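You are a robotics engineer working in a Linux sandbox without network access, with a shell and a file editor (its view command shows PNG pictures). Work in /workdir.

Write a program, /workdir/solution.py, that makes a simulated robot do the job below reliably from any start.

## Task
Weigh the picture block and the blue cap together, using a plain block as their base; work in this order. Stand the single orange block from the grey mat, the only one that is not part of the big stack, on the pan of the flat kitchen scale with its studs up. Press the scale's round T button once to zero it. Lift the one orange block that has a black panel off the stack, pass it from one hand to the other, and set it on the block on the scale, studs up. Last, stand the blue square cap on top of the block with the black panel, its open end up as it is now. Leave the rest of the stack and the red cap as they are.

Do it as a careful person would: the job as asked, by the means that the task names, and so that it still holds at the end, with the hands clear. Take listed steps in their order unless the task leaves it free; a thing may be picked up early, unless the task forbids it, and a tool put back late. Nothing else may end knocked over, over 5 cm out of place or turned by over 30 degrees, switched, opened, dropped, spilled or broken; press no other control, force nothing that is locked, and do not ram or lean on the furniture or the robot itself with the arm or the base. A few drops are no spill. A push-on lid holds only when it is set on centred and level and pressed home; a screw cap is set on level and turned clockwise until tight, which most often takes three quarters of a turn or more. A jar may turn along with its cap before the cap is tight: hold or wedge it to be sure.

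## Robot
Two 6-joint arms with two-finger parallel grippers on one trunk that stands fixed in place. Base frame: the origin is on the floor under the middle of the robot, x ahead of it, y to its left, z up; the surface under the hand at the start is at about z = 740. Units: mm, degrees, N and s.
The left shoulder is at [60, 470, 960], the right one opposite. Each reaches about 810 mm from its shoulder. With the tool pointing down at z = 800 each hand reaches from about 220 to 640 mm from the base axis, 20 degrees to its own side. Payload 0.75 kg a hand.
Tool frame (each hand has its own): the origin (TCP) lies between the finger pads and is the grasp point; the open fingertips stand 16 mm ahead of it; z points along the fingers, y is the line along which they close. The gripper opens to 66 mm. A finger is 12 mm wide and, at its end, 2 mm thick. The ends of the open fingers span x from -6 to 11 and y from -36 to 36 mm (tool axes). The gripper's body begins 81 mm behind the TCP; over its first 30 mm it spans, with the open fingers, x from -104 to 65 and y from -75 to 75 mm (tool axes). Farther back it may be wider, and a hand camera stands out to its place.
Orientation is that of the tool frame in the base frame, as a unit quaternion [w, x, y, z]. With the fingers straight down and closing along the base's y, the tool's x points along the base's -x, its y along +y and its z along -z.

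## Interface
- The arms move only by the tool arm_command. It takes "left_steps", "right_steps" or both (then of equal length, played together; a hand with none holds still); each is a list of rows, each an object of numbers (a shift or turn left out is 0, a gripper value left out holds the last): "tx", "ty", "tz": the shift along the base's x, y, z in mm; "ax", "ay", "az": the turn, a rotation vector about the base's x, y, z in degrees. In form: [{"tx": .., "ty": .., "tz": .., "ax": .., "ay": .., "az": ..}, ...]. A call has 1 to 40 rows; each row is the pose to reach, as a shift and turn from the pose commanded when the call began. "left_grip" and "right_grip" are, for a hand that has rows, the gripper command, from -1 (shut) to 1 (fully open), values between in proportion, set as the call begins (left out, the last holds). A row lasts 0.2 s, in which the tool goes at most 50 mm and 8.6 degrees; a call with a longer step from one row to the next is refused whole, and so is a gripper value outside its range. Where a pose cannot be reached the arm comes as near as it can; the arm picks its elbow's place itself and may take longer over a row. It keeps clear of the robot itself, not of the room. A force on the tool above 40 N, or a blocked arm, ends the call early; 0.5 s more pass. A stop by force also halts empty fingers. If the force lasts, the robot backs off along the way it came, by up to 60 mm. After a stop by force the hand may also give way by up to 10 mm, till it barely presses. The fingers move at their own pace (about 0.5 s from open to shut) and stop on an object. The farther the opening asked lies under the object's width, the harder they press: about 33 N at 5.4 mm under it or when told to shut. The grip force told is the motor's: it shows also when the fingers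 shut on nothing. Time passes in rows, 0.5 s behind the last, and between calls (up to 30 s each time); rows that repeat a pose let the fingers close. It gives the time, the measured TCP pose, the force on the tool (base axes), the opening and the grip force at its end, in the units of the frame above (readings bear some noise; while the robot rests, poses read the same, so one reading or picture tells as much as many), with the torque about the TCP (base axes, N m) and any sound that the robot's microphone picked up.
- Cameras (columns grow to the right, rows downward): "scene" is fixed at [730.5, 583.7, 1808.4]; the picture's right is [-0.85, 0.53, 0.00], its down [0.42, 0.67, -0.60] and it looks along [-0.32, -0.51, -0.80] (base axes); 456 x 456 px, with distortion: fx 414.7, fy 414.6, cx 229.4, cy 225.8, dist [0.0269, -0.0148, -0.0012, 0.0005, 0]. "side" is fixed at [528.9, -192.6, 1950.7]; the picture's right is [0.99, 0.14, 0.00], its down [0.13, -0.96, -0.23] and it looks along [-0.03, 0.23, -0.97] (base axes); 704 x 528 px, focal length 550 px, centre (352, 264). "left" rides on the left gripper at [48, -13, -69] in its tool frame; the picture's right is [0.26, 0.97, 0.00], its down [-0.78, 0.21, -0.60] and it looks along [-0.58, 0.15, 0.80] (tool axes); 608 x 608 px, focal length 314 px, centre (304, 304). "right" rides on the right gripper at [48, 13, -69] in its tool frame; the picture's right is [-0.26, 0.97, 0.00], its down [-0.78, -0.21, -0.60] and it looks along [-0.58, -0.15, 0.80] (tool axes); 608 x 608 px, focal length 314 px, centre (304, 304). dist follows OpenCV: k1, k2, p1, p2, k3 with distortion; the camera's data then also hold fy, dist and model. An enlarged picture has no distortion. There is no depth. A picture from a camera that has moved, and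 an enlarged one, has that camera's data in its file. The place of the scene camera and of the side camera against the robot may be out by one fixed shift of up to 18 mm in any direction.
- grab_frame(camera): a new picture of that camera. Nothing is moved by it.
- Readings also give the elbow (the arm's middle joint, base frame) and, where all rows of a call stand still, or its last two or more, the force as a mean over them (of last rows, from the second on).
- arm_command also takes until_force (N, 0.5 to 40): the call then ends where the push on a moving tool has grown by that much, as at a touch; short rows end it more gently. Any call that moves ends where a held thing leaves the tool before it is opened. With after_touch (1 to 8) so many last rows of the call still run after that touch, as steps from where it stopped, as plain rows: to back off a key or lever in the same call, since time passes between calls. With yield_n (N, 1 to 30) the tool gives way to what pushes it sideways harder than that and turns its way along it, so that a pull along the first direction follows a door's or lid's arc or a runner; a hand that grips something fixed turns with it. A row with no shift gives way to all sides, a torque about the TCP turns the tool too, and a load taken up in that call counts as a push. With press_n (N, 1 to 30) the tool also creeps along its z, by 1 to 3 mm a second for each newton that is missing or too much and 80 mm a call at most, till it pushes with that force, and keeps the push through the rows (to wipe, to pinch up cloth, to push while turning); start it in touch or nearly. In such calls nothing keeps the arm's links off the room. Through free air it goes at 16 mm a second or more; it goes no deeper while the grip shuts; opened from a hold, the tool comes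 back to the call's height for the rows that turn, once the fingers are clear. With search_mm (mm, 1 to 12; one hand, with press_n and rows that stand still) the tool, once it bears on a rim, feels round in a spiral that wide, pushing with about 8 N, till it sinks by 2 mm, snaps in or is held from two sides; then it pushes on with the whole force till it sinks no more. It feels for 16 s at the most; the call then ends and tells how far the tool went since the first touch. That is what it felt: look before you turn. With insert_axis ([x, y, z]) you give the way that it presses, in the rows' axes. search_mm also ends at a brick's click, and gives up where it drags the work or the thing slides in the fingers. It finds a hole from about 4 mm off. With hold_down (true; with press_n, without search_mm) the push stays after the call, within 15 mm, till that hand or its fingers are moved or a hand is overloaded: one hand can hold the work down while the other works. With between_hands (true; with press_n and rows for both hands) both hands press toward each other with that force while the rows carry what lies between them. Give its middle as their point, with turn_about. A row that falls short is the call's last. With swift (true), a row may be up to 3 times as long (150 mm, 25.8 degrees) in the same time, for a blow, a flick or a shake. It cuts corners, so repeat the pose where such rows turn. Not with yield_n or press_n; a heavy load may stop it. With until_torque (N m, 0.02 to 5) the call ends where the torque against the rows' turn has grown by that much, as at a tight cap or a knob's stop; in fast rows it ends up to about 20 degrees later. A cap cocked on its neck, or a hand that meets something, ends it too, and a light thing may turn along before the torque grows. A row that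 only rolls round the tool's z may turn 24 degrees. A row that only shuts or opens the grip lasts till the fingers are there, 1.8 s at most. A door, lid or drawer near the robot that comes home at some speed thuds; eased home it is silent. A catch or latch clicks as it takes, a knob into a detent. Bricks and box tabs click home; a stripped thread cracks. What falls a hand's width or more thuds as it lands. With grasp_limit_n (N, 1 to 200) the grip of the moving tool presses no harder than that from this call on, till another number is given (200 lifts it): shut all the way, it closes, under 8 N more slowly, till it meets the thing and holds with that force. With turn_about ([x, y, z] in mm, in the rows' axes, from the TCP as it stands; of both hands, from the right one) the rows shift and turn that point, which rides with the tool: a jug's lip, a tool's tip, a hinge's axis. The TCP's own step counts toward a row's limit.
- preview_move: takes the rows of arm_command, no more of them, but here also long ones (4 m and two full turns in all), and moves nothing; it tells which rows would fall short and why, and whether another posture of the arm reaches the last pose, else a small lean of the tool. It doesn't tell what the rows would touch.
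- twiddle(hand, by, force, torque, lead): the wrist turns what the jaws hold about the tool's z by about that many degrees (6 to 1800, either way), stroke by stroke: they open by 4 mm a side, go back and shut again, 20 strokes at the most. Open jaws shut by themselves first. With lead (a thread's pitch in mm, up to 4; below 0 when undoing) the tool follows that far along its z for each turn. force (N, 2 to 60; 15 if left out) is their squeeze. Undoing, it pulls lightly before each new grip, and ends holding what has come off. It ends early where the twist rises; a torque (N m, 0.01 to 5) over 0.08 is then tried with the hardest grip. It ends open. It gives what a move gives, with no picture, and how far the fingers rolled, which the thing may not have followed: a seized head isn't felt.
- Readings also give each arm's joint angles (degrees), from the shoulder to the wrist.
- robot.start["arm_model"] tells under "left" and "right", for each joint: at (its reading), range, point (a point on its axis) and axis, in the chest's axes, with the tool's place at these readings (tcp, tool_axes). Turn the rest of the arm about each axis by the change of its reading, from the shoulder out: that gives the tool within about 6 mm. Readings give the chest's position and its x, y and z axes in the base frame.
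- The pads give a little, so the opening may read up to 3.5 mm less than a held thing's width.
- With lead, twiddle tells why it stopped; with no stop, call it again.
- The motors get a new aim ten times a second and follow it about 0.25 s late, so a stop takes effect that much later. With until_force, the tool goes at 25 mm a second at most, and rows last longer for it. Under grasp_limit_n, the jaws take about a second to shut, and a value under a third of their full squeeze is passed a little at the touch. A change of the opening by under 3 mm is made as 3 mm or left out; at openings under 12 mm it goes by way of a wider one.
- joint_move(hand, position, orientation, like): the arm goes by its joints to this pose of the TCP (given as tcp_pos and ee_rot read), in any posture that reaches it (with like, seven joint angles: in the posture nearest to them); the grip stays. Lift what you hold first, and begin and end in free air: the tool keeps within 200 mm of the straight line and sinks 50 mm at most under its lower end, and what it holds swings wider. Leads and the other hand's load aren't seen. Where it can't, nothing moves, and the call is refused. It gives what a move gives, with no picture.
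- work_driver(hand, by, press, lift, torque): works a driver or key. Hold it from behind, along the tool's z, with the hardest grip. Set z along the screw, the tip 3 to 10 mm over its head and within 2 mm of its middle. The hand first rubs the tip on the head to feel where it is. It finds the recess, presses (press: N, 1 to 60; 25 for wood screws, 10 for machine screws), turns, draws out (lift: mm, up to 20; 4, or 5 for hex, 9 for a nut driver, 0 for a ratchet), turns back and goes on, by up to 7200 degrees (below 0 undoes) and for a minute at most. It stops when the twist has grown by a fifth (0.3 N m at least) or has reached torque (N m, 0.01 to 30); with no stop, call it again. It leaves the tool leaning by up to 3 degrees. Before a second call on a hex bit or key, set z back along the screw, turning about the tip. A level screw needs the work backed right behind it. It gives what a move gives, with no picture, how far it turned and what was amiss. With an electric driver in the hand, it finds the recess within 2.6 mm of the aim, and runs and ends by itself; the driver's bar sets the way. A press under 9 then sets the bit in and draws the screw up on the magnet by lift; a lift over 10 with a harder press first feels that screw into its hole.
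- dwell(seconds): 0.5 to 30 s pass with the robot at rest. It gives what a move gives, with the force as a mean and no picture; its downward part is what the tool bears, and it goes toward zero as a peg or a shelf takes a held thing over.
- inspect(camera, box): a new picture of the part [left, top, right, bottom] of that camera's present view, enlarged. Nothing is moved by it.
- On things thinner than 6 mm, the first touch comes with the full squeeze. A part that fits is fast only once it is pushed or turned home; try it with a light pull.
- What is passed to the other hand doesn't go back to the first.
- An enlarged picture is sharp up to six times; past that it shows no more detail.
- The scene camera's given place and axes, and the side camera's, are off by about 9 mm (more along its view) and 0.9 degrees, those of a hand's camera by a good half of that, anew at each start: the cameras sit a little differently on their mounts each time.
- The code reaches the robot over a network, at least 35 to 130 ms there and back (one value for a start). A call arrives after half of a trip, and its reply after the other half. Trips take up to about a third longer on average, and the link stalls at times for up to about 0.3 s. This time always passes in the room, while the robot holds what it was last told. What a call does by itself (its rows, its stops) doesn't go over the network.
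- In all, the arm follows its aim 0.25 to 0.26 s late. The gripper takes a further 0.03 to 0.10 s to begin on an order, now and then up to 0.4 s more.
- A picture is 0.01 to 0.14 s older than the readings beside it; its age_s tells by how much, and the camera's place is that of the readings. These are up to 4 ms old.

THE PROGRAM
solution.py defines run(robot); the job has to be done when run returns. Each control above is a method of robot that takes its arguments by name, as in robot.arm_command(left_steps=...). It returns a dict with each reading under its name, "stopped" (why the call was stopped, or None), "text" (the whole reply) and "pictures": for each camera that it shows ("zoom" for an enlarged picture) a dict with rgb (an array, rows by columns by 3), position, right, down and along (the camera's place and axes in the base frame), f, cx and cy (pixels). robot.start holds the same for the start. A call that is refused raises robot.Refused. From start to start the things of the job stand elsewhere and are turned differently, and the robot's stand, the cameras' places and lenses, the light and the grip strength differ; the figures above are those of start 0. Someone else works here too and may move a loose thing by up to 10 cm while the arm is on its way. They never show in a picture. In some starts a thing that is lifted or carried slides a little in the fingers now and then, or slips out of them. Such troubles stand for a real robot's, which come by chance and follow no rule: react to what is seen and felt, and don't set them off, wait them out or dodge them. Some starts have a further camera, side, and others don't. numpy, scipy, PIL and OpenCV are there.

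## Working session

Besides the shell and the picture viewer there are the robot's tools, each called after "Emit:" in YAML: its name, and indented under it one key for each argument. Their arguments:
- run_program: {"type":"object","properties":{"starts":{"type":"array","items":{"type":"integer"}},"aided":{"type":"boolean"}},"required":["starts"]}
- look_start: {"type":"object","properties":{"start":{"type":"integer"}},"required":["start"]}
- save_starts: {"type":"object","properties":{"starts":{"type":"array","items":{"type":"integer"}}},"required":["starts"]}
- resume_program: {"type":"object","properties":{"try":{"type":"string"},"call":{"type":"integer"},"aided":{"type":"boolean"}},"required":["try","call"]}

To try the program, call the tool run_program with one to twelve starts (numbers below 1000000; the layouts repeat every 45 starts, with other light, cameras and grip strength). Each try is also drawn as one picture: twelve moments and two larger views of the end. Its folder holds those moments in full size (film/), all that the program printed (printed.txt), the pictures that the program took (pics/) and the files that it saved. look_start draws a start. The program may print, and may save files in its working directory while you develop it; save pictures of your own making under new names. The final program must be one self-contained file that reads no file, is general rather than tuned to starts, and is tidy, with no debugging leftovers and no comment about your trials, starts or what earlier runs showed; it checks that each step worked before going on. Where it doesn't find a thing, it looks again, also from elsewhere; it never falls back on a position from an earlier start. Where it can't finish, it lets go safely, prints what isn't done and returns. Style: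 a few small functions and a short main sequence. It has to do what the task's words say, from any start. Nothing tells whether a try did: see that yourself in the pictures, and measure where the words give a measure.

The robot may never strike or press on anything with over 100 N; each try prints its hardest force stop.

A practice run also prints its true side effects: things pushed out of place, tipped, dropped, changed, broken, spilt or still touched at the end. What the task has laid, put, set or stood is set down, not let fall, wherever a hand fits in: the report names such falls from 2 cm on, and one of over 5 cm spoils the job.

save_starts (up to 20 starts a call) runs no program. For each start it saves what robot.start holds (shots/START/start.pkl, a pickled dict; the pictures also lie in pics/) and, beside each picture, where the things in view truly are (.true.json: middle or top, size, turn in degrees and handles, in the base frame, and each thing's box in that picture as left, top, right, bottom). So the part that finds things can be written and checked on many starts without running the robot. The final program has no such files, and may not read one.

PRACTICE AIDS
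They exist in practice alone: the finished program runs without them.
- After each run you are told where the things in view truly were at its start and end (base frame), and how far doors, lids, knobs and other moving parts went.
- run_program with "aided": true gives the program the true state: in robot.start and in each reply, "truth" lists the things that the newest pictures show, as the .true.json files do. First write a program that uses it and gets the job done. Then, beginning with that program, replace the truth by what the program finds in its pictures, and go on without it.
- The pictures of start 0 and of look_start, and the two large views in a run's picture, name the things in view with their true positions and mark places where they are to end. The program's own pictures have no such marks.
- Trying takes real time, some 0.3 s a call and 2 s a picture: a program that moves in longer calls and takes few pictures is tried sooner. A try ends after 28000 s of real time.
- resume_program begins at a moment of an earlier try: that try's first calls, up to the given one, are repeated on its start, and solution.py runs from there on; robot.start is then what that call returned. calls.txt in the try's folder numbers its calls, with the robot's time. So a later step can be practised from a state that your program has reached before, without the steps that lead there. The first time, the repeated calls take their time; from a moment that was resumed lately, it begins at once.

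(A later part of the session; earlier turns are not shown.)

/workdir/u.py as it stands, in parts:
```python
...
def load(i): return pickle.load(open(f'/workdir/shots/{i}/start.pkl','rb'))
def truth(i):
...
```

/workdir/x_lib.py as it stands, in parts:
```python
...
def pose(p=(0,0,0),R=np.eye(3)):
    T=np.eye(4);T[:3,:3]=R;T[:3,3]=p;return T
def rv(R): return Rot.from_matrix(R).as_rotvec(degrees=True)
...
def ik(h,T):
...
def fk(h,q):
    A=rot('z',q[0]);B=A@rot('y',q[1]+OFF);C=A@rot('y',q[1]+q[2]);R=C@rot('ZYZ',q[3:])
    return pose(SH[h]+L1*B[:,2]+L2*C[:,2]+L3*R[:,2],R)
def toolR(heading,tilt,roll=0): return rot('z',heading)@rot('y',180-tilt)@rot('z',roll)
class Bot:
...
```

```bash
cd /workdir; ls; wc -l src/*.py x_lib.py; cat src/a_geom.py src/b_shapes.py
```

```text
dev.py
last.sh
mont.py
pics
rect.py
runs
shots
solution.py
src
start0
t1.py
t2.py
t3.py
tab.py
u.py
v
x1.py
x_lib.py
   66 src/a_geom.py
  117 src/b_shapes.py
  194 src/c_vision.py
   65 x_lib.py
  442 total
"""Weigh the picture block and the blue cap on a plain block that stands on the scale.

Units are mm and degrees; poses are 4 x 4 matrices in the robot's base frame.
A thing's frame has its origin in the middle of its foot, z up and x along its length.
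"""
from itertools import product

import cv2
import numpy as np
from scipy.spatial.transform import Rotation

# ---------------------------------------------------------------- geometry

inv, norm = np.linalg.inv, np.linalg.norm


def rot(axes, angles):
    return Rotation.from_euler(axes, angles, degrees=True).as_matrix()


def pose(position=(0, 0, 0), rotation=np.eye(3)):
    T = np.eye(4)
    T[:3, :3], T[:3, 3] = rotation, position
    return T


def shift(x=0.0, y=0.0, z=0.0):
    return pose((x, y, z))


def upright(position, yaw):
    return pose(position, rot("z", yaw))


def yaw_of(T):
    return np.degrees(np.arctan2(T[1, 0], T[0, 0]))


def tilt_of(T):
    return np.degrees(np.arccos(np.clip(T[2, 2], -1, 1)))


def apply(T, points):
    return np.asarray(points, float) @ T[:3, :3].T + T[:3, 3]


def unit(v):
    return v / np.maximum(norm(v, axis=-1, keepdims=True), 1e-9)


def step_between(A, B):
    """Shift and rotation vector, in base axes, that take pose A to pose B."""
    turn = Rotation.from_matrix(B[:3, :3] @ A[:3, :3].T).as_rotvec(degrees=True)
    return np.r_[B[:3, 3] - A[:3, 3], turn]


def stepped(A, step):
    return pose(A[:3, 3] + step[:3], Rotation.from_rotvec(step[3:], degrees=True).as_matrix() @ A[:3, :3])


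def gap(A, B):
    """Distance and angle between two poses."""
    step = step_between(A, B)
    return norm(step[:3]), norm(step[3:])


# ---------------------------------------------------------------- shapes of the things

TABLE = 740.0
LENGTH, WIDTH, BODY, STUD_TOP, STUD_X = 203.0, 101.0, 102.0, 127.0, 50.8
CAP_SIDE, CAP_HEIGHT, CAP_WALL = 86.0, 94.0, 9.0
SCALE_HEIGHT = 18.0
PAN, DISPLAY, BUTTON = (18.0, 0.0, 18.0), (-86.0, 0.0, 18.0), (-86.0, -55.0, 21.0)
STACK_FOOT = TABLE + 57.0 + BODY
ORANGE, BLUE, RED, DARKER, ANY = range(5)


class Shape:
    """Rounded, tapered boxes and flat marks, with sample points along their edges."""

    def __init__(self, colour):
        self.colour = colour
        self.planes, self.corners = np.zeros((0, 6, 4)), np.zeros((0, 8, 3))
        self.edges = np.zeros((0, 16))

    def add_edge(self, a, b, face, other, radius, colour, mark, spacing):
        count = max(2, int(norm(b - a) / spacing))
        points = a + np.outer((np.arange(count) + 0.5) / count, b - a)
        owner = -1 if mark else len(self.planes)
        rest = np.r_[unit(b - a), face, other, radius, colour, mark, owner]
        self.edges = np.vstack([self.edges, np.c_[points, np.tile(rest, (count, 1))]])

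    def add_box(self, foot, base, top, height, radius, spacing=5.0):
        """A box from a rectangle `base` around `foot` up to a rectangle `top`."""
        ring = np.array([(1, 1), (-1, 1), (-1, -1), (1, -1)])
        v = np.vstack([np.c_[ring * (np.array(size) / 2 - radius), [z] * 4]
                       for size, z in ((base, radius), (top, height - radius))]) + foot
        faces = [(3, 2, 1, 0), (4, 5, 6, 7)] + [(i, (i + 1) % 4, (i + 1) % 4 + 4, i + 4) for i in range(4)]
        normals = [unit(np.cross(v[f[1]] - v[f[0]], v[f[2]] - v[f[1]])) for f in faces]
        for i, j in product(range(6), repeat=2):
            shared = sorted(set(faces[i]) & set(faces[j]))
            if i < j and len(shared) == 2 and spacing:
                self.add_edge(*v[shared], normals[i], normals[j], radius, self.colour, False, spacing)
        planes = [np.r_[n, n @ v[f[0]] + 0.8 * radius] for n, f in zip(normals, faces)]
        self.planes = np.concatenate([self.planes, [planes]])
        self.corners = np.concatenate([self.corners, [v + radius * np.sign(v - v.mean(0))]])
        return self

    def add_mark(self, points, facing, colour, spacing=4.0):
        """A line on a face; seen from outside, `colour` lies on its left."""
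        points = np.array(points, float)
            self.add_edge(a, b, facing, unit(np.cross(b - a, facing)), 0.0, colour, True, spacing)
        return self


def add_block(shape, x=0.0, y=0.0, z=0.0, spacing=5.0):
    shape.add_box((x, y, z), (LENGTH, WIDTH), (LENGTH, WIDTH), BODY, 3.0, spacing)
    for side in (-1, 1):
        shape.add_box((x + side * STUD_X, y, z + BODY - 5), (57.5, 57.5), (48.5, 48.5), STUD_TOP - BODY + 5, 5.0,
                      spacing * 0.7)
    return shape


def picture_block_shape():
    """The black panel covers most of the -y face and a strip of the top."""
    near, far, strip, face = -92.5, 79.5, -30.5, -WIDTH / 2
    shape = add_block(Shape(ORANGE))
    x, y, z = shape.edges[:, :3].T
    shape.edges = shape.edges[~((x > near - 3) & (x < far + 3) & (y < face + 5) & (z < BODY))]
    shape.add_mark([(near, face + 3, BODY), (near, strip, BODY), (far, strip, BODY), (far, face + 3, BODY)],
                   (0, 0, 1), ORANGE, 3.0)
    return shape.add_mark([(far, face, BODY - 3), (far, face, 4), (near, face, 4), (near, face, BODY - 3)],
                          (0, -1, 0), ORANGE)


def stack_shape():
    """The blocks around the picture block, in its frame."""
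    shape = Shape(ORANGE)
    for row, column, level in product(range(4), range(2), range(2)):
        if not (level == 0 and (column == 1 and row < 2 or row == 0)):
            add_block(shape, column * (LENGTH + 2), row * (WIDTH + 2), -level * BODY, 10.0)
    return shape


def cap_shape(colour):
    return Shape(colour).add_box((0, 0, 0), (CAP_SIDE,) * 2, (CAP_SIDE,) * 2, CAP_HEIGHT, 2.5, 4.0)


def scale_shape():
    shape = Shape(ANY).add_box((0, 0, 0), (200, 150), (200, 150), SCALE_HEIGHT - 3, 1.0, 0)
    rim = [(sx * 88 + 20 * np.cos(a), sy * 64 + 20 * np.sin(a), SCALE_HEIGHT - 1)
           for k, (sx, sy) in enumerate([(1, 1), (-1, 1), (-1, -1), (1, -1)])
           for a in np.radians(90 * k + np.array([0, 30, 60, 90]))]
    window = [np.add(DISPLAY, (x, y, 0)) for x, y in [(12, 30), (-12, 30), (-12, -30), (12, -30), (12, 30)]]
    disc = [np.add(BUTTON, (9 * np.cos(a), 9 * np.sin(a), -1.5)) for a in np.linspace(0, 2 * np.pi, 17)]
    shape.add_mark(rim + rim[:1], (0, 0, 1), ANY, 8.0)
    return shape.add_mark(window, (0, 0, 1), ANY, 3.0).add_mark(disc, (0, 0, 1), DARKER)


def finger_lines(width):
    """The outline of the two fingers as their camera sees it, in the tool frame."""
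    line = np.array([(18.6, 22.0, -30), (9.26, 1.6, 16), (8.9, 0.05, 16), (-0.4, 0, 16), (-16.8, 4.4, -30)])
    line[:, 1] += width / 2
    return line, line[::-1] * (1, -1, 1)


def finger_shape(width, mount):
    """The fingers' outline in the frame of a camera on this mount."""
    shape = Shape(ANY)
    for line in finger_lines(width):
        line = apply(inv(mount), line)
        for a, b in zip(line, line[1:]):
            if norm(b - a) > 3:
                shape.add_mark([a, b], -unit(a + b), ANY, 2.0 if norm(b - a) > 20 else 1.0)
    return shape


class Thing:
    def __init__(self, name, shape, T=None):
        self.name, self.shape, self.T = name, shape, T
```

```bash
cd /workdir; cat src/c_vision.py; cat dev.py u.py
```

```text
# ---------------------------------------------------------------- pictures and model fitting

RESTING = np.array([40, 40, 1.0, 0.1, 0.1, 15])
LOOSE = np.array([25, 25, 25, 12, 12, 12.0])
FIXED_CAMERA = np.array([7, 7, 9, 0.6, 0.6, 0.6])
HAND_CAMERA = np.array([8, 8, 8, 3, 3, 3.0])


def ramp(x, low, high):
    return np.clip((x - low) / (high - low), 0, 1)


def membership(rgb, colour):
    """How surely pixels have one of the things' colours, from 0 to 1."""
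    r, g, b = np.moveaxis(rgb, -1, 0)
    if colour == BLUE:
        return ramp((b - np.maximum(r, 0.8 * g + 0.2 * r)) / (b + 25), 0.17, 0.33)
    hue, saturation = (g - b) / np.maximum(r - b, 1), (r - b) / (r + 20)
    if colour == RED:
        return ramp(saturation, 0.25, 0.45) * ramp(-hue, -0.25, -0.15)
    glare = ramp(r, 225, 250)
    return ramp(saturation + 0.33 * glare, 0.5, 0.66) * ramp(hue, 0.15, 0.27) * ramp(r, 45, 75)


class View:
    """An undistorted picture with its camera's pose."""

    def __init__(self, picture, camera):
        rgb = np.ascontiguousarray(picture["rgb"])
        self.camera, self.f = camera, picture["f"]
        self.centre = np.array([picture["cx"], picture["cy"]]) - 0.5
        if picture.get("dist") is not None:
            K = np.array([[self.f, 0, self.centre[0]], [0, self.f, self.centre[1]], [0, 0, 1]])
            given = K * [[1, 1, 1], [1, picture.get("fy", self.f) / self.f, 1], [1, 1, 1]]
            maps = cv2.initUndistortRectifyMap(given, np.array(picture["dist"], float), None, K, rgb.shape[1::-1],
                                               cv2.CV_32FC1)
            rgb = cv2.remap(rgb, *maps, cv2.INTER_CUBIC, borderMode=cv2.BORDER_REPLICATE)
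        self.rgb = cv2.GaussianBlur(rgb.astype(np.float32), (0, 0), 0.8)
        self.size = np.array(rgb.shape[1::-1])
        axes = np.array([picture["right"], picture["down"], picture["along"]], float).T
        self.T = pose(picture["position"], Rotation.from_matrix(axes).as_matrix())
        self.free = np.ones(rgb.shape[:2], np.float32)

    def project(self, points):
        local = apply(inv(self.T), points)
        return self.f * local[..., :2] / np.maximum(local[..., 2:], 1.0) + self.centre, local[..., 2]

    def on_level(self, pixel, z):
        ray = self.T[:3, :3] @ np.r_[(np.asarray(pixel) - self.centre) / self.f, 1]
        return self.T[:3, 3] + ray * (z - self.T[2, 3]) / min(ray[2], -1e-3)

    def sees(self, pixels, margin=2):
        inside = np.all((pixels > margin) & (pixels < self.size - 1 - margin), axis=-1)
        return inside & (sample(self.free, pixels) > 0.5)


def sample(image, pixels):
    grid = np.clip(pixels, -1e4, 1e4).astype(np.float32).reshape(-1, pixels.shape[-2] if pixels.ndim > 1 else 1, 2)
    values = cv2.remap(image, grid, None, cv2.INTER_LINEAR, borderMode=cv2.BORDER_REPLICATE)
    return values.reshape(pixels.shape[:-1] + image.shape[2:])


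def ray_entries(thing, eye, points):
    """For each ray and each box of the thing: where the ray enters it (1 is at the point), else infinity."""
    back, planes = inv(thing.T), thing.shape.planes
    start = apply(back, eye)
    speed = np.einsum("nk,bpk->nbp", apply(back, points) - start, planes[..., :3])
    at = (planes[..., 3] - planes[..., :3] @ start) / np.where(np.abs(speed) < 1e-9, 1e-9, speed)
    enter, leave = np.where(speed < 0, at, -np.inf).max(-1), np.where(speed >= 0, at, np.inf).min(-1)
    return np.where((enter < leave) & (leave > 0), enter, np.inf)


def outline(thing, view, scene):
    """Visible outline points of a thing (in its frame), their outward normals in the picture and their colours."""
    e, eye = thing.shape.edges, apply(inv(thing.T), view.T[:3, 3])
    sight, mark = unit(eye - e[:, :3]), e[:, 14] > 0
    first, second = np.sum(e[:, 6:9] * sight, 1), np.sum(e[:, 9:12] * sight, 1)
    keep = np.where(mark, first > 0.15, first * second < 0)
    e, sight, mark = e[keep], sight[keep], mark[keep]
    out = unit(np.cross(e[:, 3:6], sight))
    out *= np.sign(np.sum(out * (e[:, 9:12] + e[:, 6:9] * ~mark[:, None]), 1))[:, None]
    local = e[:, :3] + out * e[:, 12:13]
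    points, beside = apply(thing.T, local), apply(thing.T, local + 2.0 * out * ~mark[:, None])
    if not len(e):
        return local, np.zeros((0, 2)), e[:, 13]
    pixels, depth = view.project(points)
    keep = (depth > 20) & view.sees(pixels)
    for other in scene:
        entry = ray_entries(other, view.T[:3, 3], beside)
        if other is thing:
            entry[e[:, 15:16] == np.arange(entry.shape[1])] = np.inf
        blends = ~mark & (other.shape.colour == thing.shape.colour)
        keep &= entry.min(1, initial=np.inf) >= np.where(blends, np.inf, 1 - 3 / depth.clip(20))
    along = view.project(apply(thing.T, local + e[:, 3:6]))[0] - pixels
    normal = unit(along[:, ::-1] * (1, -1))
    normal *= np.sign(np.sum(normal * (view.project(apply(thing.T, local + out))[0] - pixels), 1))[:, None]
    return local[keep], normal[keep], e[keep, 13]


def edge_profiles(view, pixels, normals, colours, reach):
    """How much each place within `reach` pixels along the normals looks like the expected edge."""
    across = np.arange(-reach - 3, reach + 4)
    grid = pixels[:, None] + across[:, None] * normals[:, None]
    sideways = 1.5 * normals[:, None, ::-1] * (1, -1)
    rgb = sum(sample(view.rgb, grid + k * sideways) for k in (-1, 0, 1)) / 3
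    change = rgb[:, 4:-2] - rgb[:, 2:-4]
    strength = norm(change, axis=-1)
    for colour in np.unique(colours):
        rows = colours == colour
        if colour == DARKER:
            strength[rows] *= change[rows].sum(-1) > 0
        elif colour != ANY:
            member = membership(rgb[rows], colour)
            strength[rows] *= ramp(member[:, :-6] - member[:, 6:], 0.15, 0.5)
    usable = view.sees(grid, 0)
    return strength * usable[:, :-6] * usable[:, 6:]


def common_offset(profiles, normals, reach):
    """The shift of the whole outline that most of the edge points agree with."""
    votes = cv2.dilate(np.minimum(profiles, 25).astype(np.float32), np.ones((1, reach // 6 * 2 + 1)))
    votes = cv2.blur(votes, (reach // 6 * 2 + 1, 1))
    steps = np.linspace(-reach, reach, 31)
    shifts = np.array([s for s in product(steps, steps) if norm(s) <= reach])
    index = np.rint(shifts @ normals.T + reach).astype(int).clip(0, 2 * reach)
    total = votes[np.arange(len(normals)), index].sum(1)
    return shifts[np.argmax(total * (1 - 0.15 * norm(shifts, axis=1) / reach))]


def match_edges(thing, view, scene, reach_mm, vote):
    """Outline points, their normals, where their edges were found and whether they were."""
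    local, normals, colours = outline(thing, view, scene)
    if len(local) < 6:
        return None
    pixels, depth = view.project(apply(thing.T, local))
    reach = int(np.clip(reach_mm * view.f / np.median(depth), 3, 110))
    profiles = edge_profiles(view, pixels, normals, colours, reach)
    expected = normals @ common_offset(profiles, normals, reach) if vote else np.zeros(len(local))
    distance = (np.arange(-reach, reach + 1) - expected[:, None]) / (reach * (0.3 if vote else 0.7) + 1)
    peaks = np.zeros_like(profiles)
    middle = profiles[:, 1:-1]
    peaks[:, 1:-1] = middle * ((middle >= profiles[:, :-2]) & (middle >= profiles[:, 2:]) & (middle > 7))
    merit = np.sqrt(peaks) * np.exp(-0.5 * distance ** 2)
    best, rows = merit.argmax(1).clip(1, 2 * reach - 1), np.arange(len(local))
    a, b, c = (profiles[rows, best + k] for k in (-1, 0, 1))
    offset = best - reach + 0.5 * (a - c) / np.minimum(a - 2 * b + c, -1e-6)
    found = merit[rows, best] > 0.5
    return local, normals, pixels + np.where(found, offset, 0)[:, None] * normals, found


def edge_errors(thing, view, match):
    """Distances in mm from the outline to its edges, and how they change as the thing or the view moves."""
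    local, normals, edges, _ = match
    points = apply(thing.T, local)
    pixels, depth = view.project(points)
    error = np.sum((pixels - edges) * normals, 1) * depth / view.f
    push = np.c_[normals, -np.sum(normals * (pixels - view.centre), 1) / view.f] @ view.T[:3, :3].T
    by_thing, by_view = (np.c_[push, np.radians(np.cross(points - T[:3, 3], push))] for T in (thing.T, view.T))
    return error, np.hypot(0.5, depth / view.f), by_thing, -by_view


def fit(things, views, slack, scene=(), reach=25.0):
    """Adjusts the poses in `slack` (thing or view: spread) until the outlines lie on the pictures' edges.

    Returns for each thing the share of its outline that was met, and the number of points that did."""
    scene = list(things) + [t for t in scene if t not in things]
    column = {item: slice(6 * i, 6 * i + 6) for i, item in enumerate(slack)}
    before = {item: item.T.copy() for item in slack}
    weight = np.concatenate([np.asarray(s, float) ** -2 for s in slack.values()]) if slack else None
    for stage, span in enumerate([reach, max(reach / 2, 4), max(reach / 4, 3), 3.5, 2.5]):
        matches = [(t, v, match_edges(t, v, scene, span, stage == 0 and reach > 6)) for t in things for v in views]
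        matches = [m for m in matches if m[2] is not None]
        for tolerance in np.geomspace(span, max(span / 5, 0.7), 5) if slack else ():
            H = np.diag(weight)
            g = weight * np.concatenate([step_between(before[item], item.T) for item in slack])
            for thing, view, match in matches:
                error, noise, *rates = edge_errors(thing, view, match)
                J = np.zeros((len(error), len(g)))
                for item, rate in zip((thing, view), rates):
                    if item in slack:
                        J[:, column[item]] = rate
                spread = np.maximum(tolerance, noise)
                w = 0.3 * match[3] / (1 + (error / spread) ** 2) ** 2 / np.maximum(noise, tolerance / 3) ** 2
                H, g = H + J.T @ (J * w[:, None]), g + J.T @ (w * error)
            step = -np.linalg.solve(H, g)
            for item in slack:
                item.T = stepped(item.T, step[column[item]])
    met = {thing: [] for thing in things}
    for thing, view, match in matches:
        error, noise = edge_errors(thing, view, match)[:2]
        met[thing].extend(match[3] & (np.abs(error) < 0.8 + noise))
    return [(np.mean(m) if m else 0.0, int(np.sum(m))) for m in met.values()]


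import glob,sys
exec(''.join(open(f).read() for f in sorted(glob.glob('/workdir/src/*.py'))))
from u import load,truth,loadpic
def overlay(view,things,scene=(),k=1):
    im=np.ascontiguousarray(view.rgb[:,:,::-1].clip(0,255).astype(np.uint8))
    im=cv2.resize(im,None,fx=k,fy=k,interpolation=cv2.INTER_CUBIC)
    scene=list(things)+[t for t in scene if t not in things]
    for t in things:
        m=match_edges(t,view,scene,3,False)
        if m is None: continue
        e,n=edge_errors(t,view,m)[:2]
        px=(view.project(apply(t.T,m[0]))[0]+.5)*k-.5
        for p,ok in zip(px,m[3]&(abs(e)<.8+n)):
            cv2.circle(im,tuple(np.rint(p*16).astype(int)),20,(0,255,0) if ok else (255,0,255),-1,cv2.LINE_AA,4)
    return im
def sheet(ims,cols,w=None,out='/workdir/v/a.png'):
    if w: ims=[cv2.resize(im,(w,int(w*im.shape[0]/im.shape[1])),interpolation=cv2.INTER_AREA) for im in ims]
    H=max(i.shape[0] for i in ims);W=max(i.shape[1] for i in ims)
    o=np.zeros(((len(ims)+cols-1)//cols*H,cols*W,3),np.uint8)
    for k,im in enumerate(ims): o[k//cols*H:k//cols*H+im.shape[0],k%cols*W:k%cols*W+im.shape[1]]=im
    cv2.imwrite(out,o)
def truepose(t):
    if 'top' in t: return upright([t['top'][0]-18,t['top'][1],740],t['yaw']+90)
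    return upright([*t['centre'][:2],t['foot_top_z'][0]],t['yaw']+90)
np.set_printoptions(precision=1,suppress=True,linewidth=160)
import pickle,json,glob,numpy as np,cv2
def load(i): return pickle.load(open(f'/workdir/shots/{i}/start.pkl','rb'))
def truth(i):
    out=[]
    for f in glob.glob(f'/workdir/shots/{i}/pics/*.true.json'):
        for t in json.load(open(f))['things']:
            t=dict(t); t.pop('box',None)
            if t not in out: out.append(t)
    T={}
    pan=[t for t in out if t['name']=='scale pan'][0]; T['pan']=pan
    for t in out:
        if t['name']=='block' and t['centre'][2]<850: T['block']=t
        if t['name']=='star block': T['star']=t
        if t['name']=='cap marker':
            red=abs(t['centre'][1]-pan['top'][1]-220)<3
            T['red' if red else 'blue']=t
    return T
def loadpic(f):
    p=json.load(open(f.replace('.png','.json')))
    p={k:(np.array(v) if isinstance(v,list) else v) for k,v in p.items()}
    p['rgb']=cv2.imread(f)[:,:,::-1].copy()
    return p
def ray(p,u,v):
    x,y=(u-p['cx'])/p['f'],(v-p['cy'])/p.get('fy',p['f'])
    if 'dist' in p: x,y=cv2.undistortPoints(np.array([[[x,y]]],float),np.eye(3),np.array(p['dist']))[0,0]
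    d=p['along']+x*p['right']+y*p['down']; return d/np.linalg.norm(d)
def tri(obs):
    A=np.zeros((3,3));b=np.zeros(3)
    for p,u,v in obs:
        d=ray(p,u,v);M=np.eye(3)-np.outer(d,d);A+=M;b+=M@p['position']
    return np.linalg.solve(A,b)
def onz(p,u,v,z):
    d=ray(p,u,v);return p['position']+d*(z-p['position'][2])/d[2]
```

```bash
cd /workdir; cat x_lib.py x1.py; cat t3.py; cat last.sh mont.py
```

```text
import numpy as np, pickle, time
from scipy.spatial.transform import Rotation as Rot
def rot(axis,deg): return Rot.from_euler(axis,deg,degrees=True).as_matrix()
def pose(p=(0,0,0),R=np.eye(3)):
    T=np.eye(4);T[:3,:3]=R;T[:3,3]=p;return T
def rv(R): return Rot.from_matrix(R).as_rotvec(degrees=True)
def unrv(v): return Rot.from_rotvec(v,degrees=True).as_matrix()
L1,L2,L3,OFF=305.9,300.0,199.7,11.25
SH={'left':np.array([60,470,960.]),'right':np.array([60,-470,960.])}
def ik(h,T):
    w=T[:3,3]-L3*T[:3,2]-SH[h]
    a=np.degrees(np.arctan2(w[1],w[0]));r=np.hypot(w[0],w[1]);d=np.hypot(r,w[2])
    if d>L1+L2-.5: return None
    ph=np.degrees(np.arctan2(r,w[2])-np.arccos((L1**2+d*d-L2**2)/(2*L1*d)))
    ps=np.degrees(np.arctan2(r,w[2])+np.arccos((L2**2+d*d-L1**2)/(2*L2*d)))
    M=(rot('z',a)@rot('y',ps)).T@T[:3,:3]
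    q=Rot.from_matrix(M).as_euler('ZYZ',degrees=True)
    return np.array([a,ph-OFF,ps-ph+OFF,*q])
def fk(h,q):
    A=rot('z',q[0]);B=A@rot('y',q[1]+OFF);C=A@rot('y',q[1]+q[2]);R=C@rot('ZYZ',q[3:])
    return pose(SH[h]+L1*B[:,2]+L2*C[:,2]+L3*R[:,2],R)
def toolR(heading,tilt,roll=0): return rot('z',heading)@rot('y',180-tilt)@rot('z',roll)
class Bot:
    def __init__(s,robot): s.r=robot; s.s=robot.start; s.truth=robot.start.get('truth'); s.n=0
    def T(s,h):
        return pose(s.s[h+'_tcp_pos'],Rot.from_quat(s.s[h+'_ee_rot'],scalar_first=True).as_matrix())
    def q(s,h):
        q=np.array(s.s[h+'_joint angles'])[[0,1,3,4,5,6]]
        return q*([-1,1,1,-1,1,-1] if h=='left' else 1)
    def cmd(s,h,Ts,**kw):
        for i in range(0,len(Ts),40):
            T0=s.T(h) if i==0 else Ts[i-1]
            rows=[]
            for T in Ts[i:i+40]:
                d=T[:3,3]-T0[:3,3];a=rv(T[:3,:3]@T0[:3,:3].T)
                rows.append(dict(zip(('tx','ty','tz','ax','ay','az'),map(float,[*d,*a]))))
            s.s=s.r.arm_command(**{h+'_steps':rows},**kw)
        o=s.s;T=s.T(h)
        print(h,'t',o['time'],'pos',T[:3,3],'err',np.round(T[:3,3]-Ts[-1][:3,3],1),np.round(rv(T[:3,:3]@Ts[-1][:3,:3].T),1),'F',o[h+'_wrist_force'],'w',o[h+'_gripper_width'],o[h+'_grasp_force'],o['stopped'],[ (k,o[k]) for k in o if not(k.startswith(('left_','right_','chest')) or k in('stopped','text','time','truth','pictures') or 'joints allow' in k)])
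    def line(s,h,T,mm=25,deg=5,hold=1,**kw):
        T0=s.T(h);d=T[:3,3]-T0[:3,3];a=rv(T[:3,:3]@T0[:3,:3].T)
        n=int(max(np.linalg.norm(d)/mm,np.linalg.norm(a)/deg))+1
        s.cmd(h,[pose(T0[:3,3]+d*t,unrv(a*t)@T0[:3,:3]) for t in list(np.arange(1,n+1)/n)+[1]*hold],**kw)
    def go(s,h,T,**kw):
        q0=s.q(h);q1=ik(h,T);print('go',h,np.round(q1))
        n=int(np.abs(q1-q0).max()/3.5)+2
        s.cmd(h,[fk(h,q0+(q1-q0)*t) for t in list(np.arange(1,n+1)/n)+[1]],**kw)
    def grip(s,h,g,**kw): s.cmd(h,[s.T(h)]*4,**{h+'_grip':g},**kw)
    def pic(s,cam,box=None):
        o=s.r.grab_frame(camera=cam) if box is None else s.r.inspect(camera=cam,box=[int(b) for b in box])
        if 'truth' in o: s.truth=o['truth']
        return list(o['pictures'].values())[0]
    def thing(s,n):
        t=[t for t in s.truth if t['name']==n]
        return min(t,key=lambda t:t.get('centre',t.get('top'))[1]) if t else None
    def zoom(s,cam,P,mm):
        p=s.r.start['pictures'][cam];d=np.array(P)-p['position'];z=d@p['along']
        u,v=p['cx']+p['f']*(d@p['right'])/z,p['cy']+p['f']*(d@p['down'])/z;r=mm*p['f']/z
        return s.pic(cam,[u-r,v-r,u+r,v+r])
def camlook(h,eye,at,up=(0,0,1)):
    sg=-1 if h=='left' else 1
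    r=np.array([-.2568*sg,.9665,0]);al=np.array([-.5773,-.1534*sg,.802]);al/=np.linalg.norm(al);dn=np.cross(al,r)
    C=pose([48,13*sg,-69],np.c_[r,dn,al])
    z=np.array(at,float)-eye;z/=np.linalg.norm(z);x=np.cross(up,z);x/=np.linalg.norm(x)
    return pose(eye,np.c_[x,np.cross(z,x),z])@np.linalg.inv(C)
def run(robot):
    b=Bot(robot);log=[]
    def snap(h,tag):
        p=b.pic(h);log.append(dict(h=h,tag=tag,p=p,T=b.T(h),q=b.q(h),w=b.s[h+'_gripper_width']))
    for h,sg in (('left',1),('right',-1)):
        b.go(h,pose([380,380*sg,1250],toolR(-20*sg,75)))
        for g in (.4,-.2,-.7,1):
            b.grip(h,g);snap(h,'finger')
    tr=robot.start['truth']
    c=np.array([t for t in tr if t['name']=='cap marker' and t['centre'][1]<[u for u in tr if u['name']=='scale pan'][0]['top'][1]][0]['centre'])
    h='right'
    az=np.degrees(np.arctan2(c[1]+470,c[0]-60))
    for hd,tl,ro,up in ((az,0,0,150),(az+20,25,0,100),(az+40,45,180,100),(az+30,65,180,90)):
        T=pose(c+[0,0,up],toolR(hd,tl,ro))@pose([0,0,-30])
        if ik(h,T) is None or abs(ik(h,T)[5])>170: continue
        b.go(h,T);snap(h,'blue')
    b.line(h,pose([0,0,120])@b.T(h))
    c=np.array([t for t in tr if t['name']=='block' and t['centre'][2]<850][0]['centre'])
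    az=np.degrees(np.arctan2(c[1]+470,c[0]-60))
    for hd,tl,ro,up in ((az+30,65,180,190),(az+30,65,180,120)):
        T=pose(c+[0,0,up],toolR(hd,tl,ro))@pose([0,0,-50])
        if ik(h,T) is None or abs(ik(h,T)[5])>170: continue
        b.go(h,T);snap(h,'block')
    h='left'
    c=np.array([t for t in tr if t['name']=='star block'][0]['centre'])
    for back,up in ((120,200),(80,150),(50,100)):
        T=pose(c+[-back,0,up],toolR(-3,66,180))
        if ik(h,T) is None or abs(ik(h,T)[5])>172: print('no',ik(h,T));continue
        b.go(h,T);snap(h,'star')
    pickle.dump(log,open('log.pkl','wb'))
from dev import *
import pickle,copy
logs={s:pickle.load(open(f'runs/007_start{s}/log.pkl','rb')) for s in (1,2,5,7,13,19,21,25)}
def mask(v,mount,w):
    for line in finger_lines(w):
        sg=np.sign(line[0,1])
        for pts in (np.vstack([line,[[30,sg*(w/2+28),-45],[-26,sg*(w/2+6),-58],[-26,sg*(w/2+28),-58],[30,sg*(w/2+3),-45]]]),):
            l=apply(inv(mount),pts);px=v.f*l[:,:2]/l[:,2:].clip(3)+v.centre
            hull=cv2.convexHull(np.rint(px).astype(np.int32));cv2.fillConvexPoly(v.free,hull,0);cv2.polylines(v.free,[hull],True,0,7)
data=[]
for s,log in logs.items():
    T=truth(s)
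    for h in ('left','right'):
        es=[e for e in log if e['h']==h and e['w']>60]
        vs=[View(e['p'],h) for e in es];mount=inv(es[0]['T'])@vs[0].T
        for v in vs: v.T=np.eye(4)
        f=Thing('f',finger_shape(es[0]['w'],mount),np.eye(4))
        out=[]
        for sub in (vs[:1],vs[1:2],vs[-1:],vs):
            f.T=np.eye(4);r=fit([f],sub,{f:[4,4,4,.35,.35,.35]},reach=12);M=mount@inv(f.T);out.append(step_between(mount,M)[:3])
        print(s,h,*out,round(r[0][0],2))
        for e,v in zip(es,vs):
            if e['tag']=='finger': continue
            v.T=e['T']@M;mask(v,M,66)
            if e['tag']=='blue': ts=[Thing('c',cap_shape(BLUE),truepose(T['blue']))]
            if e['tag']=='block': ts=[Thing('c',add_block(Shape(ORANGE)),truepose(T['block']))]
            if e['tag']=='star': ts=[Thing('c',picture_block_shape(),truepose(T['star'])),Thing('k',stack_shape(),truepose(T['star']))]
            T0=v.T.copy()
            r=fit(ts,[v],{v:HAND_CAMERA})
            if s in (1,2,5): print('     ',e['tag'],np.round(r[0],2),step_between(e['T'],v.T@inv(M)))
            data.append((e['tag'],v,ts,T0))
pickle.dump([(t,v.__dict__,ts[0].T,T0) for t,v,ts,T0 in data],open('v/data.pkl','wb'))
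#!/bin/bash
d=${3:-$(ls -d runs/* | tail -1)}
python3 mont.py v/a.png ${1:-4} ${2:-480} $(ls $d/pics/*.png | grep -v 000_)
import sys,cv2,numpy as np
def mont(files,out,cols,w=None):
    ims=[]
    for f in files:
        im=cv2.imread(f)
        if w: im=cv2.resize(im,(w,int(w*im.shape[0]/im.shape[1])),interpolation=cv2.INTER_AREA if w<im.shape[1] else cv2.INTER_CUBIC)
        cv2.putText(im,'/'.join(f.split('/')[-3:]).replace('pics/',''),(5,15),0,0.5,(0,255,0),1)
        ims.append(im)
    H=max(i.shape[0] for i in ims);W=max(i.shape[1] for i in ims)
    rows=(len(ims)+cols-1)//cols
    o=np.zeros((rows*H,cols*W,3),np.uint8)
    for k,im in enumerate(ims):
        o[k//cols*H:k//cols*H+im.shape[0],k%cols*W:k%cols*W+im.shape[1]]=im
    cv2.imwrite(out,o)
if __name__=='__main__':
    mont(sys.argv[4:],sys.argv[1],int(sys.argv[2]),int(sys.argv[3]) or None)
```

View /workdir/start0/pics/000_scene.png

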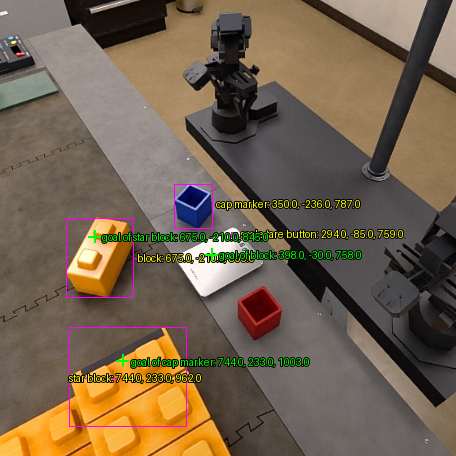

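View /workdir/start0/pics/000_side.png

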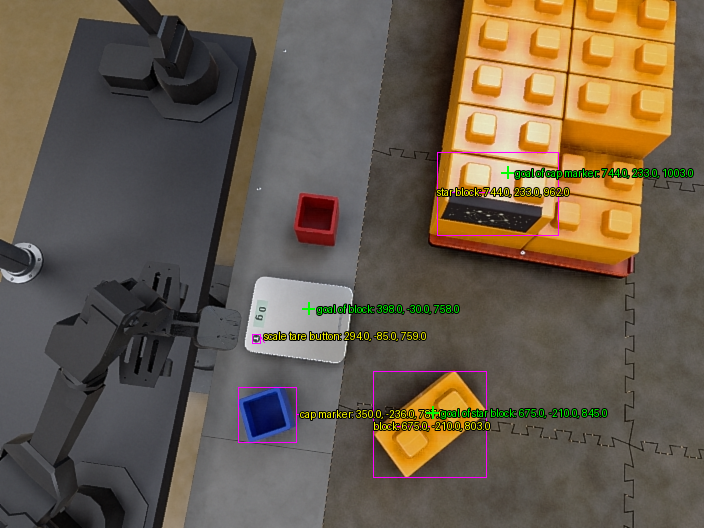

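```bash
cd /workdir; cat > tab2.py <<'E'
from u import *
for i in range(30):
    T=truth(i)
    f=lambda t:'%4d %4d %4d'%(*t.get('centre',t.get('top'))[:2],t['yaw'])
    s=load(i)
    print('%2d'%i,'pan',f(T['pan'])[:9],'| blk',f(T['block']),'| star',f(T['star']),'| blue',f(T['blue']),'| red',f(T['red']) if 'red' in T else None, np.round(s['left_tcp_pos']),np.round(s['right_tcp_pos']))
E
python3 tab2.py; ls runs; cat shots/0/pics/000_side.true.json | head -c 1500
```

```text
 0 pan  398  -30 | blk  675 -210  135 | star  744  233  -93 | blue  350 -236  116 | red None [ 301.  470. 1196.] [ 260. -130. 1199.]
 1 pan  348  201 | blk  665 -259 -128 | star  694  283  -93 | blue  350   42 -107 | red None [ 250.  149. 1201.] [ 300. -470. 1158.]
 2 pan  348  149 | blk  617 -308   20 | star  694  283  -93 | blue  318 -177  103 | red  340  369  -90 [ 300.  471. 1158.] [ 300. -470. 1158.]
 3 pan  348  -55 | blk  567 -220  -62 | star  694  233  -93 | blue  256 -275  -75 | red None [ 300.  470. 1158.] [ 290. -205. 1201.]
 4 pan  348 -105 | blk  561 -322  -10 | star  694  183  -93 | blue  382 -435   63 | red None [ 301.  470. 1197.] [ 272. -227. 1202.]
 5 pan  398   89 | blk  622 -276  -11 | star  744  233  -93 | blue  383 -117   92 | red  390  309  -90 [ 300.  470. 1158.] [ 257. -135. 1201.]
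 6 pan  348  -94 | blk  606 -285   35 | star  694  233  -93 | blue  256 -272   67 | red None [ 300.  470. 1158.] [ 299. -191. 1201.]
 7 pan  398  194 | blk  585 -233   63 | star  744  283  -93 | blue  274   20 -160 | red None [ 251.  146. 1200.] [ 300. -470. 1158.]
 8 pan  351    0 | blk  667 -342 -160 | star  744  233  -93 | blue  381 -264  -16 | red None [ 300.  470. 1158.] [ 300. -470. 1158.]
 9 pan  348   -2 | blk  663 -336   27 | star  694  183  -93 | blue  295 -357  -24 | red None [ 301.  470. 1196.] [ 295. -196. 1201.]
10 pan  348  147 | blk  502 -263  166 | star  694  333  -93 | blue  337  -74  160 | red  340  367  -90 [ 300.  470. 1158.] [ 301. -470. 1159.]
11 pan  348  214 | blk  554 -173   -9 | star  694  283  -93 | blue  372 -134   63 | red None [ 304.  182. 1201.] [ 300. -470. 1159.]
12 pan  316   50 | blk  666 -207   88 | star  744  283  -93 | blue  306 -272   85 | red  308  270  -90 [ 300.  470. 1157.] [ 300. -470. 1158.]
13 pan  398  178 | blk  624 -221  109 | star  744  233  -93 | blue  388  -22  -20 | red None [ 259.  131. 1199.] [ 301. -470. 1158.]
14 pan  348  -65 | blk  536 -259  -85 | star  694  233  -93 | blue  242 -333  -18 | red None [ 301.  470. 1197.] [ 284. -212. 1201.]
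15 pan  398  -37 | blk  578 -267  -21 | star  744  283  -93 | blue  286 -380  162 | red None [ 301.  470. 1197.] [ 253. -142. 1200.]
16 pan  348  185 | blk  670 -261  -14 | star  694  233  -93 | blue  247  -31  -95 | red None [ 254.  140. 1201.] [ 300. -470. 1158.]
17 pan  348  -16 | blk  550 -373  -80 | star  694  183  -93 | blue  253 -306   91 | red None [ 301.  470. 1196.] [ 292. -201. 1201.]
18 pan  398    9 | blk  677 -156  -53 | star  744  283  -93 | blue  296 -211 -147 | red None [ 300.  470. 1158.] [ 300. -470. 1158.]
19 pan  357  150 | blk  628 -187  -22 | star  744  383  -93 | blue  314 -216  175 | red None [ 250.  147. 1200.] [ 301. -470. 1158.]
20 pan  398   95 | blk  643 -383   50 | star  744  233  -93 | blue  326 -148   -4 | red  390  315  -90 [ 300.  470. 1158.] [ 301. -470. 1158.]
21 pan  348   97 | blk  680 -289  105 | star  694  183  -93 | blue  292 -230  -63 | red  340  317  -90 [ 300.  470. 1158.] [ 301. -470. 1158.]
22 pan  348  102 | blk  590 -271 -139 | star  694  233  -93 | blue  324 -207   -9 | red  340  322  -90 [ 300.  470. 1158.] [ 300. -470. 1158.]
23 pan  348 -113 | blk  579 -383   88 | star  694  183  -93 | blue  300 -333  152 | red None [ 300.  470. 1158.] [ 291. -202. 1201.]
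24 pan  398   88 | blk  641 -268   84 | star  744  233  -93 | blue  282 -115  -92 | red  390  308  -90 [ 300.  470. 1158.] [ 301. -471. 1158.]
25 pan  398  267 | blk  619 -177 -137 | star  744  383  -93 | blue  257   87 -178 | red None [ 276.  222. 1201.] [ 301. -470. 1158.]
26 pan  398  -43 | blk  590 -377  -51 | star  744  233  -93 | blue  266 -353  -47 | red None [ 301.  470. 1198.] [ 274. -224. 1201.]
27 pan  398   50 | blk  736 -246  177 | star  744  233  -93 | blue  259 -182   92 | red  390  270  -90 [ 300.  470. 1158.] [ 259. -131. 1200.]
28 pan  355  150 | blk  652 -217  -23 | star  744  383  -93 | blue  260 -171  162 | red None [ 295.  196. 1201.] [ 300. -470. 1158.]
29 pan  398  108 | blk  560 -320   -8 | star  744  283  -93 | blue  419  -91   90 | red  390  328  -90 [ 300.  470. 1158.] [ 300. -470. 1158.]
003_start5
004_start24
005_start24
006_start24
007_start1
007_start13
007_start19
007_start2
007_start21
007_start25
007_start5
007_start7
{"time_s": 0.0, "things": [{"name": "block", "centre": [675.0, -210.0, 803.0], "size": [101.0, 203.0, 127.0], "yaw": 135.0, "tilt": 0, "foot_top_z": [740.0, 867.0], "box": [373, 371, 486, 477]}, {"name": "scale pan", "top": [398.0, -30.0, 758.0], "size": [146.0, 140.0], "yaw": -90.0}, {"name": "scale tare button", "centre": [294.0, -85.0, 759.0], "handles": [[294.0, -85.0, 761.0]], "moves": "slides", "axis": [0.0, 0.0, -1.0], "now": -0.0, "shut_open": [0.0, 2.0], "box": [252, 334, 260, 343]}, {"name": "star block", "centre": [744.0, 233.0, 962.0], "size": [101.0, 203.0, 127.0], "yaw": -93.0, "tilt": 0, "foot_top_z": [899.0, 1026.0], "box": [437, 152, 558, 235]}, {"name": "cap marker", "centre": [350.0, -236.0, 787.0], "size": [86.0, 86.0, 94.0], "yaw": 116.0, "tilt": 0, "foot_top_z": [740.0, 834.0], "box": [238, 387, 296,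 442]}]}
```

```bash
cd /workdir; cat > x2.py <<'E'
def run(robot):
    b=Bot(robot);log=[]
    h='right'
    C=b.T(h);qc=b.q(h).copy()
    def goq(q1,deg=3.5,tag=''):
        nonlocal qc
        n=int(np.abs(q1-qc).max()/deg)+1
        qs=[qc+(q1-qc)*t for t in np.arange(1,n+1)/n]
        for i in range(0,n,40):
            T0=fk(h,qc);rows=[]
            for q in qs[i:i+40]:
                T=fk(h,q);rows.append(dict(zip(('tx','ty','tz','ax','ay','az'),map(float,[*(T[:3,3]-T0[:3,3]),*rv(T[:3,:3]@T0[:3,:3].T)]))))
            b.s=robot.arm_command(right_steps=rows);qc=q
        log.append((tag,qc.copy(),b.q(h),b.s['right_wrist_force'],b.s['time'],b.s['stopped']))
    for T in (pose([480,-300,950],toolR(20,10)),pose([360,60,1050],toolR(75,66))):
        q0=ik(h,T);goq(q0,tag='go')
        for j in range(6):
            for d in (4,3,2,1,0,-1,-2,-4,-3,-2,-1,0):
                q=q0.copy();q[j]+=d*(.6 if j<3 else 1);goq(q,tag=j)
        b.s=robot.dwell(seconds=3);log.append(('dwell',qc.copy(),b.q(h),b.s['right_wrist_force'],b.s['time'],None))
    pickle.dump(log,open('log.pkl','wb'))
E
cat x_lib.py x2.py > solution.py
```

```text
(no output)
```

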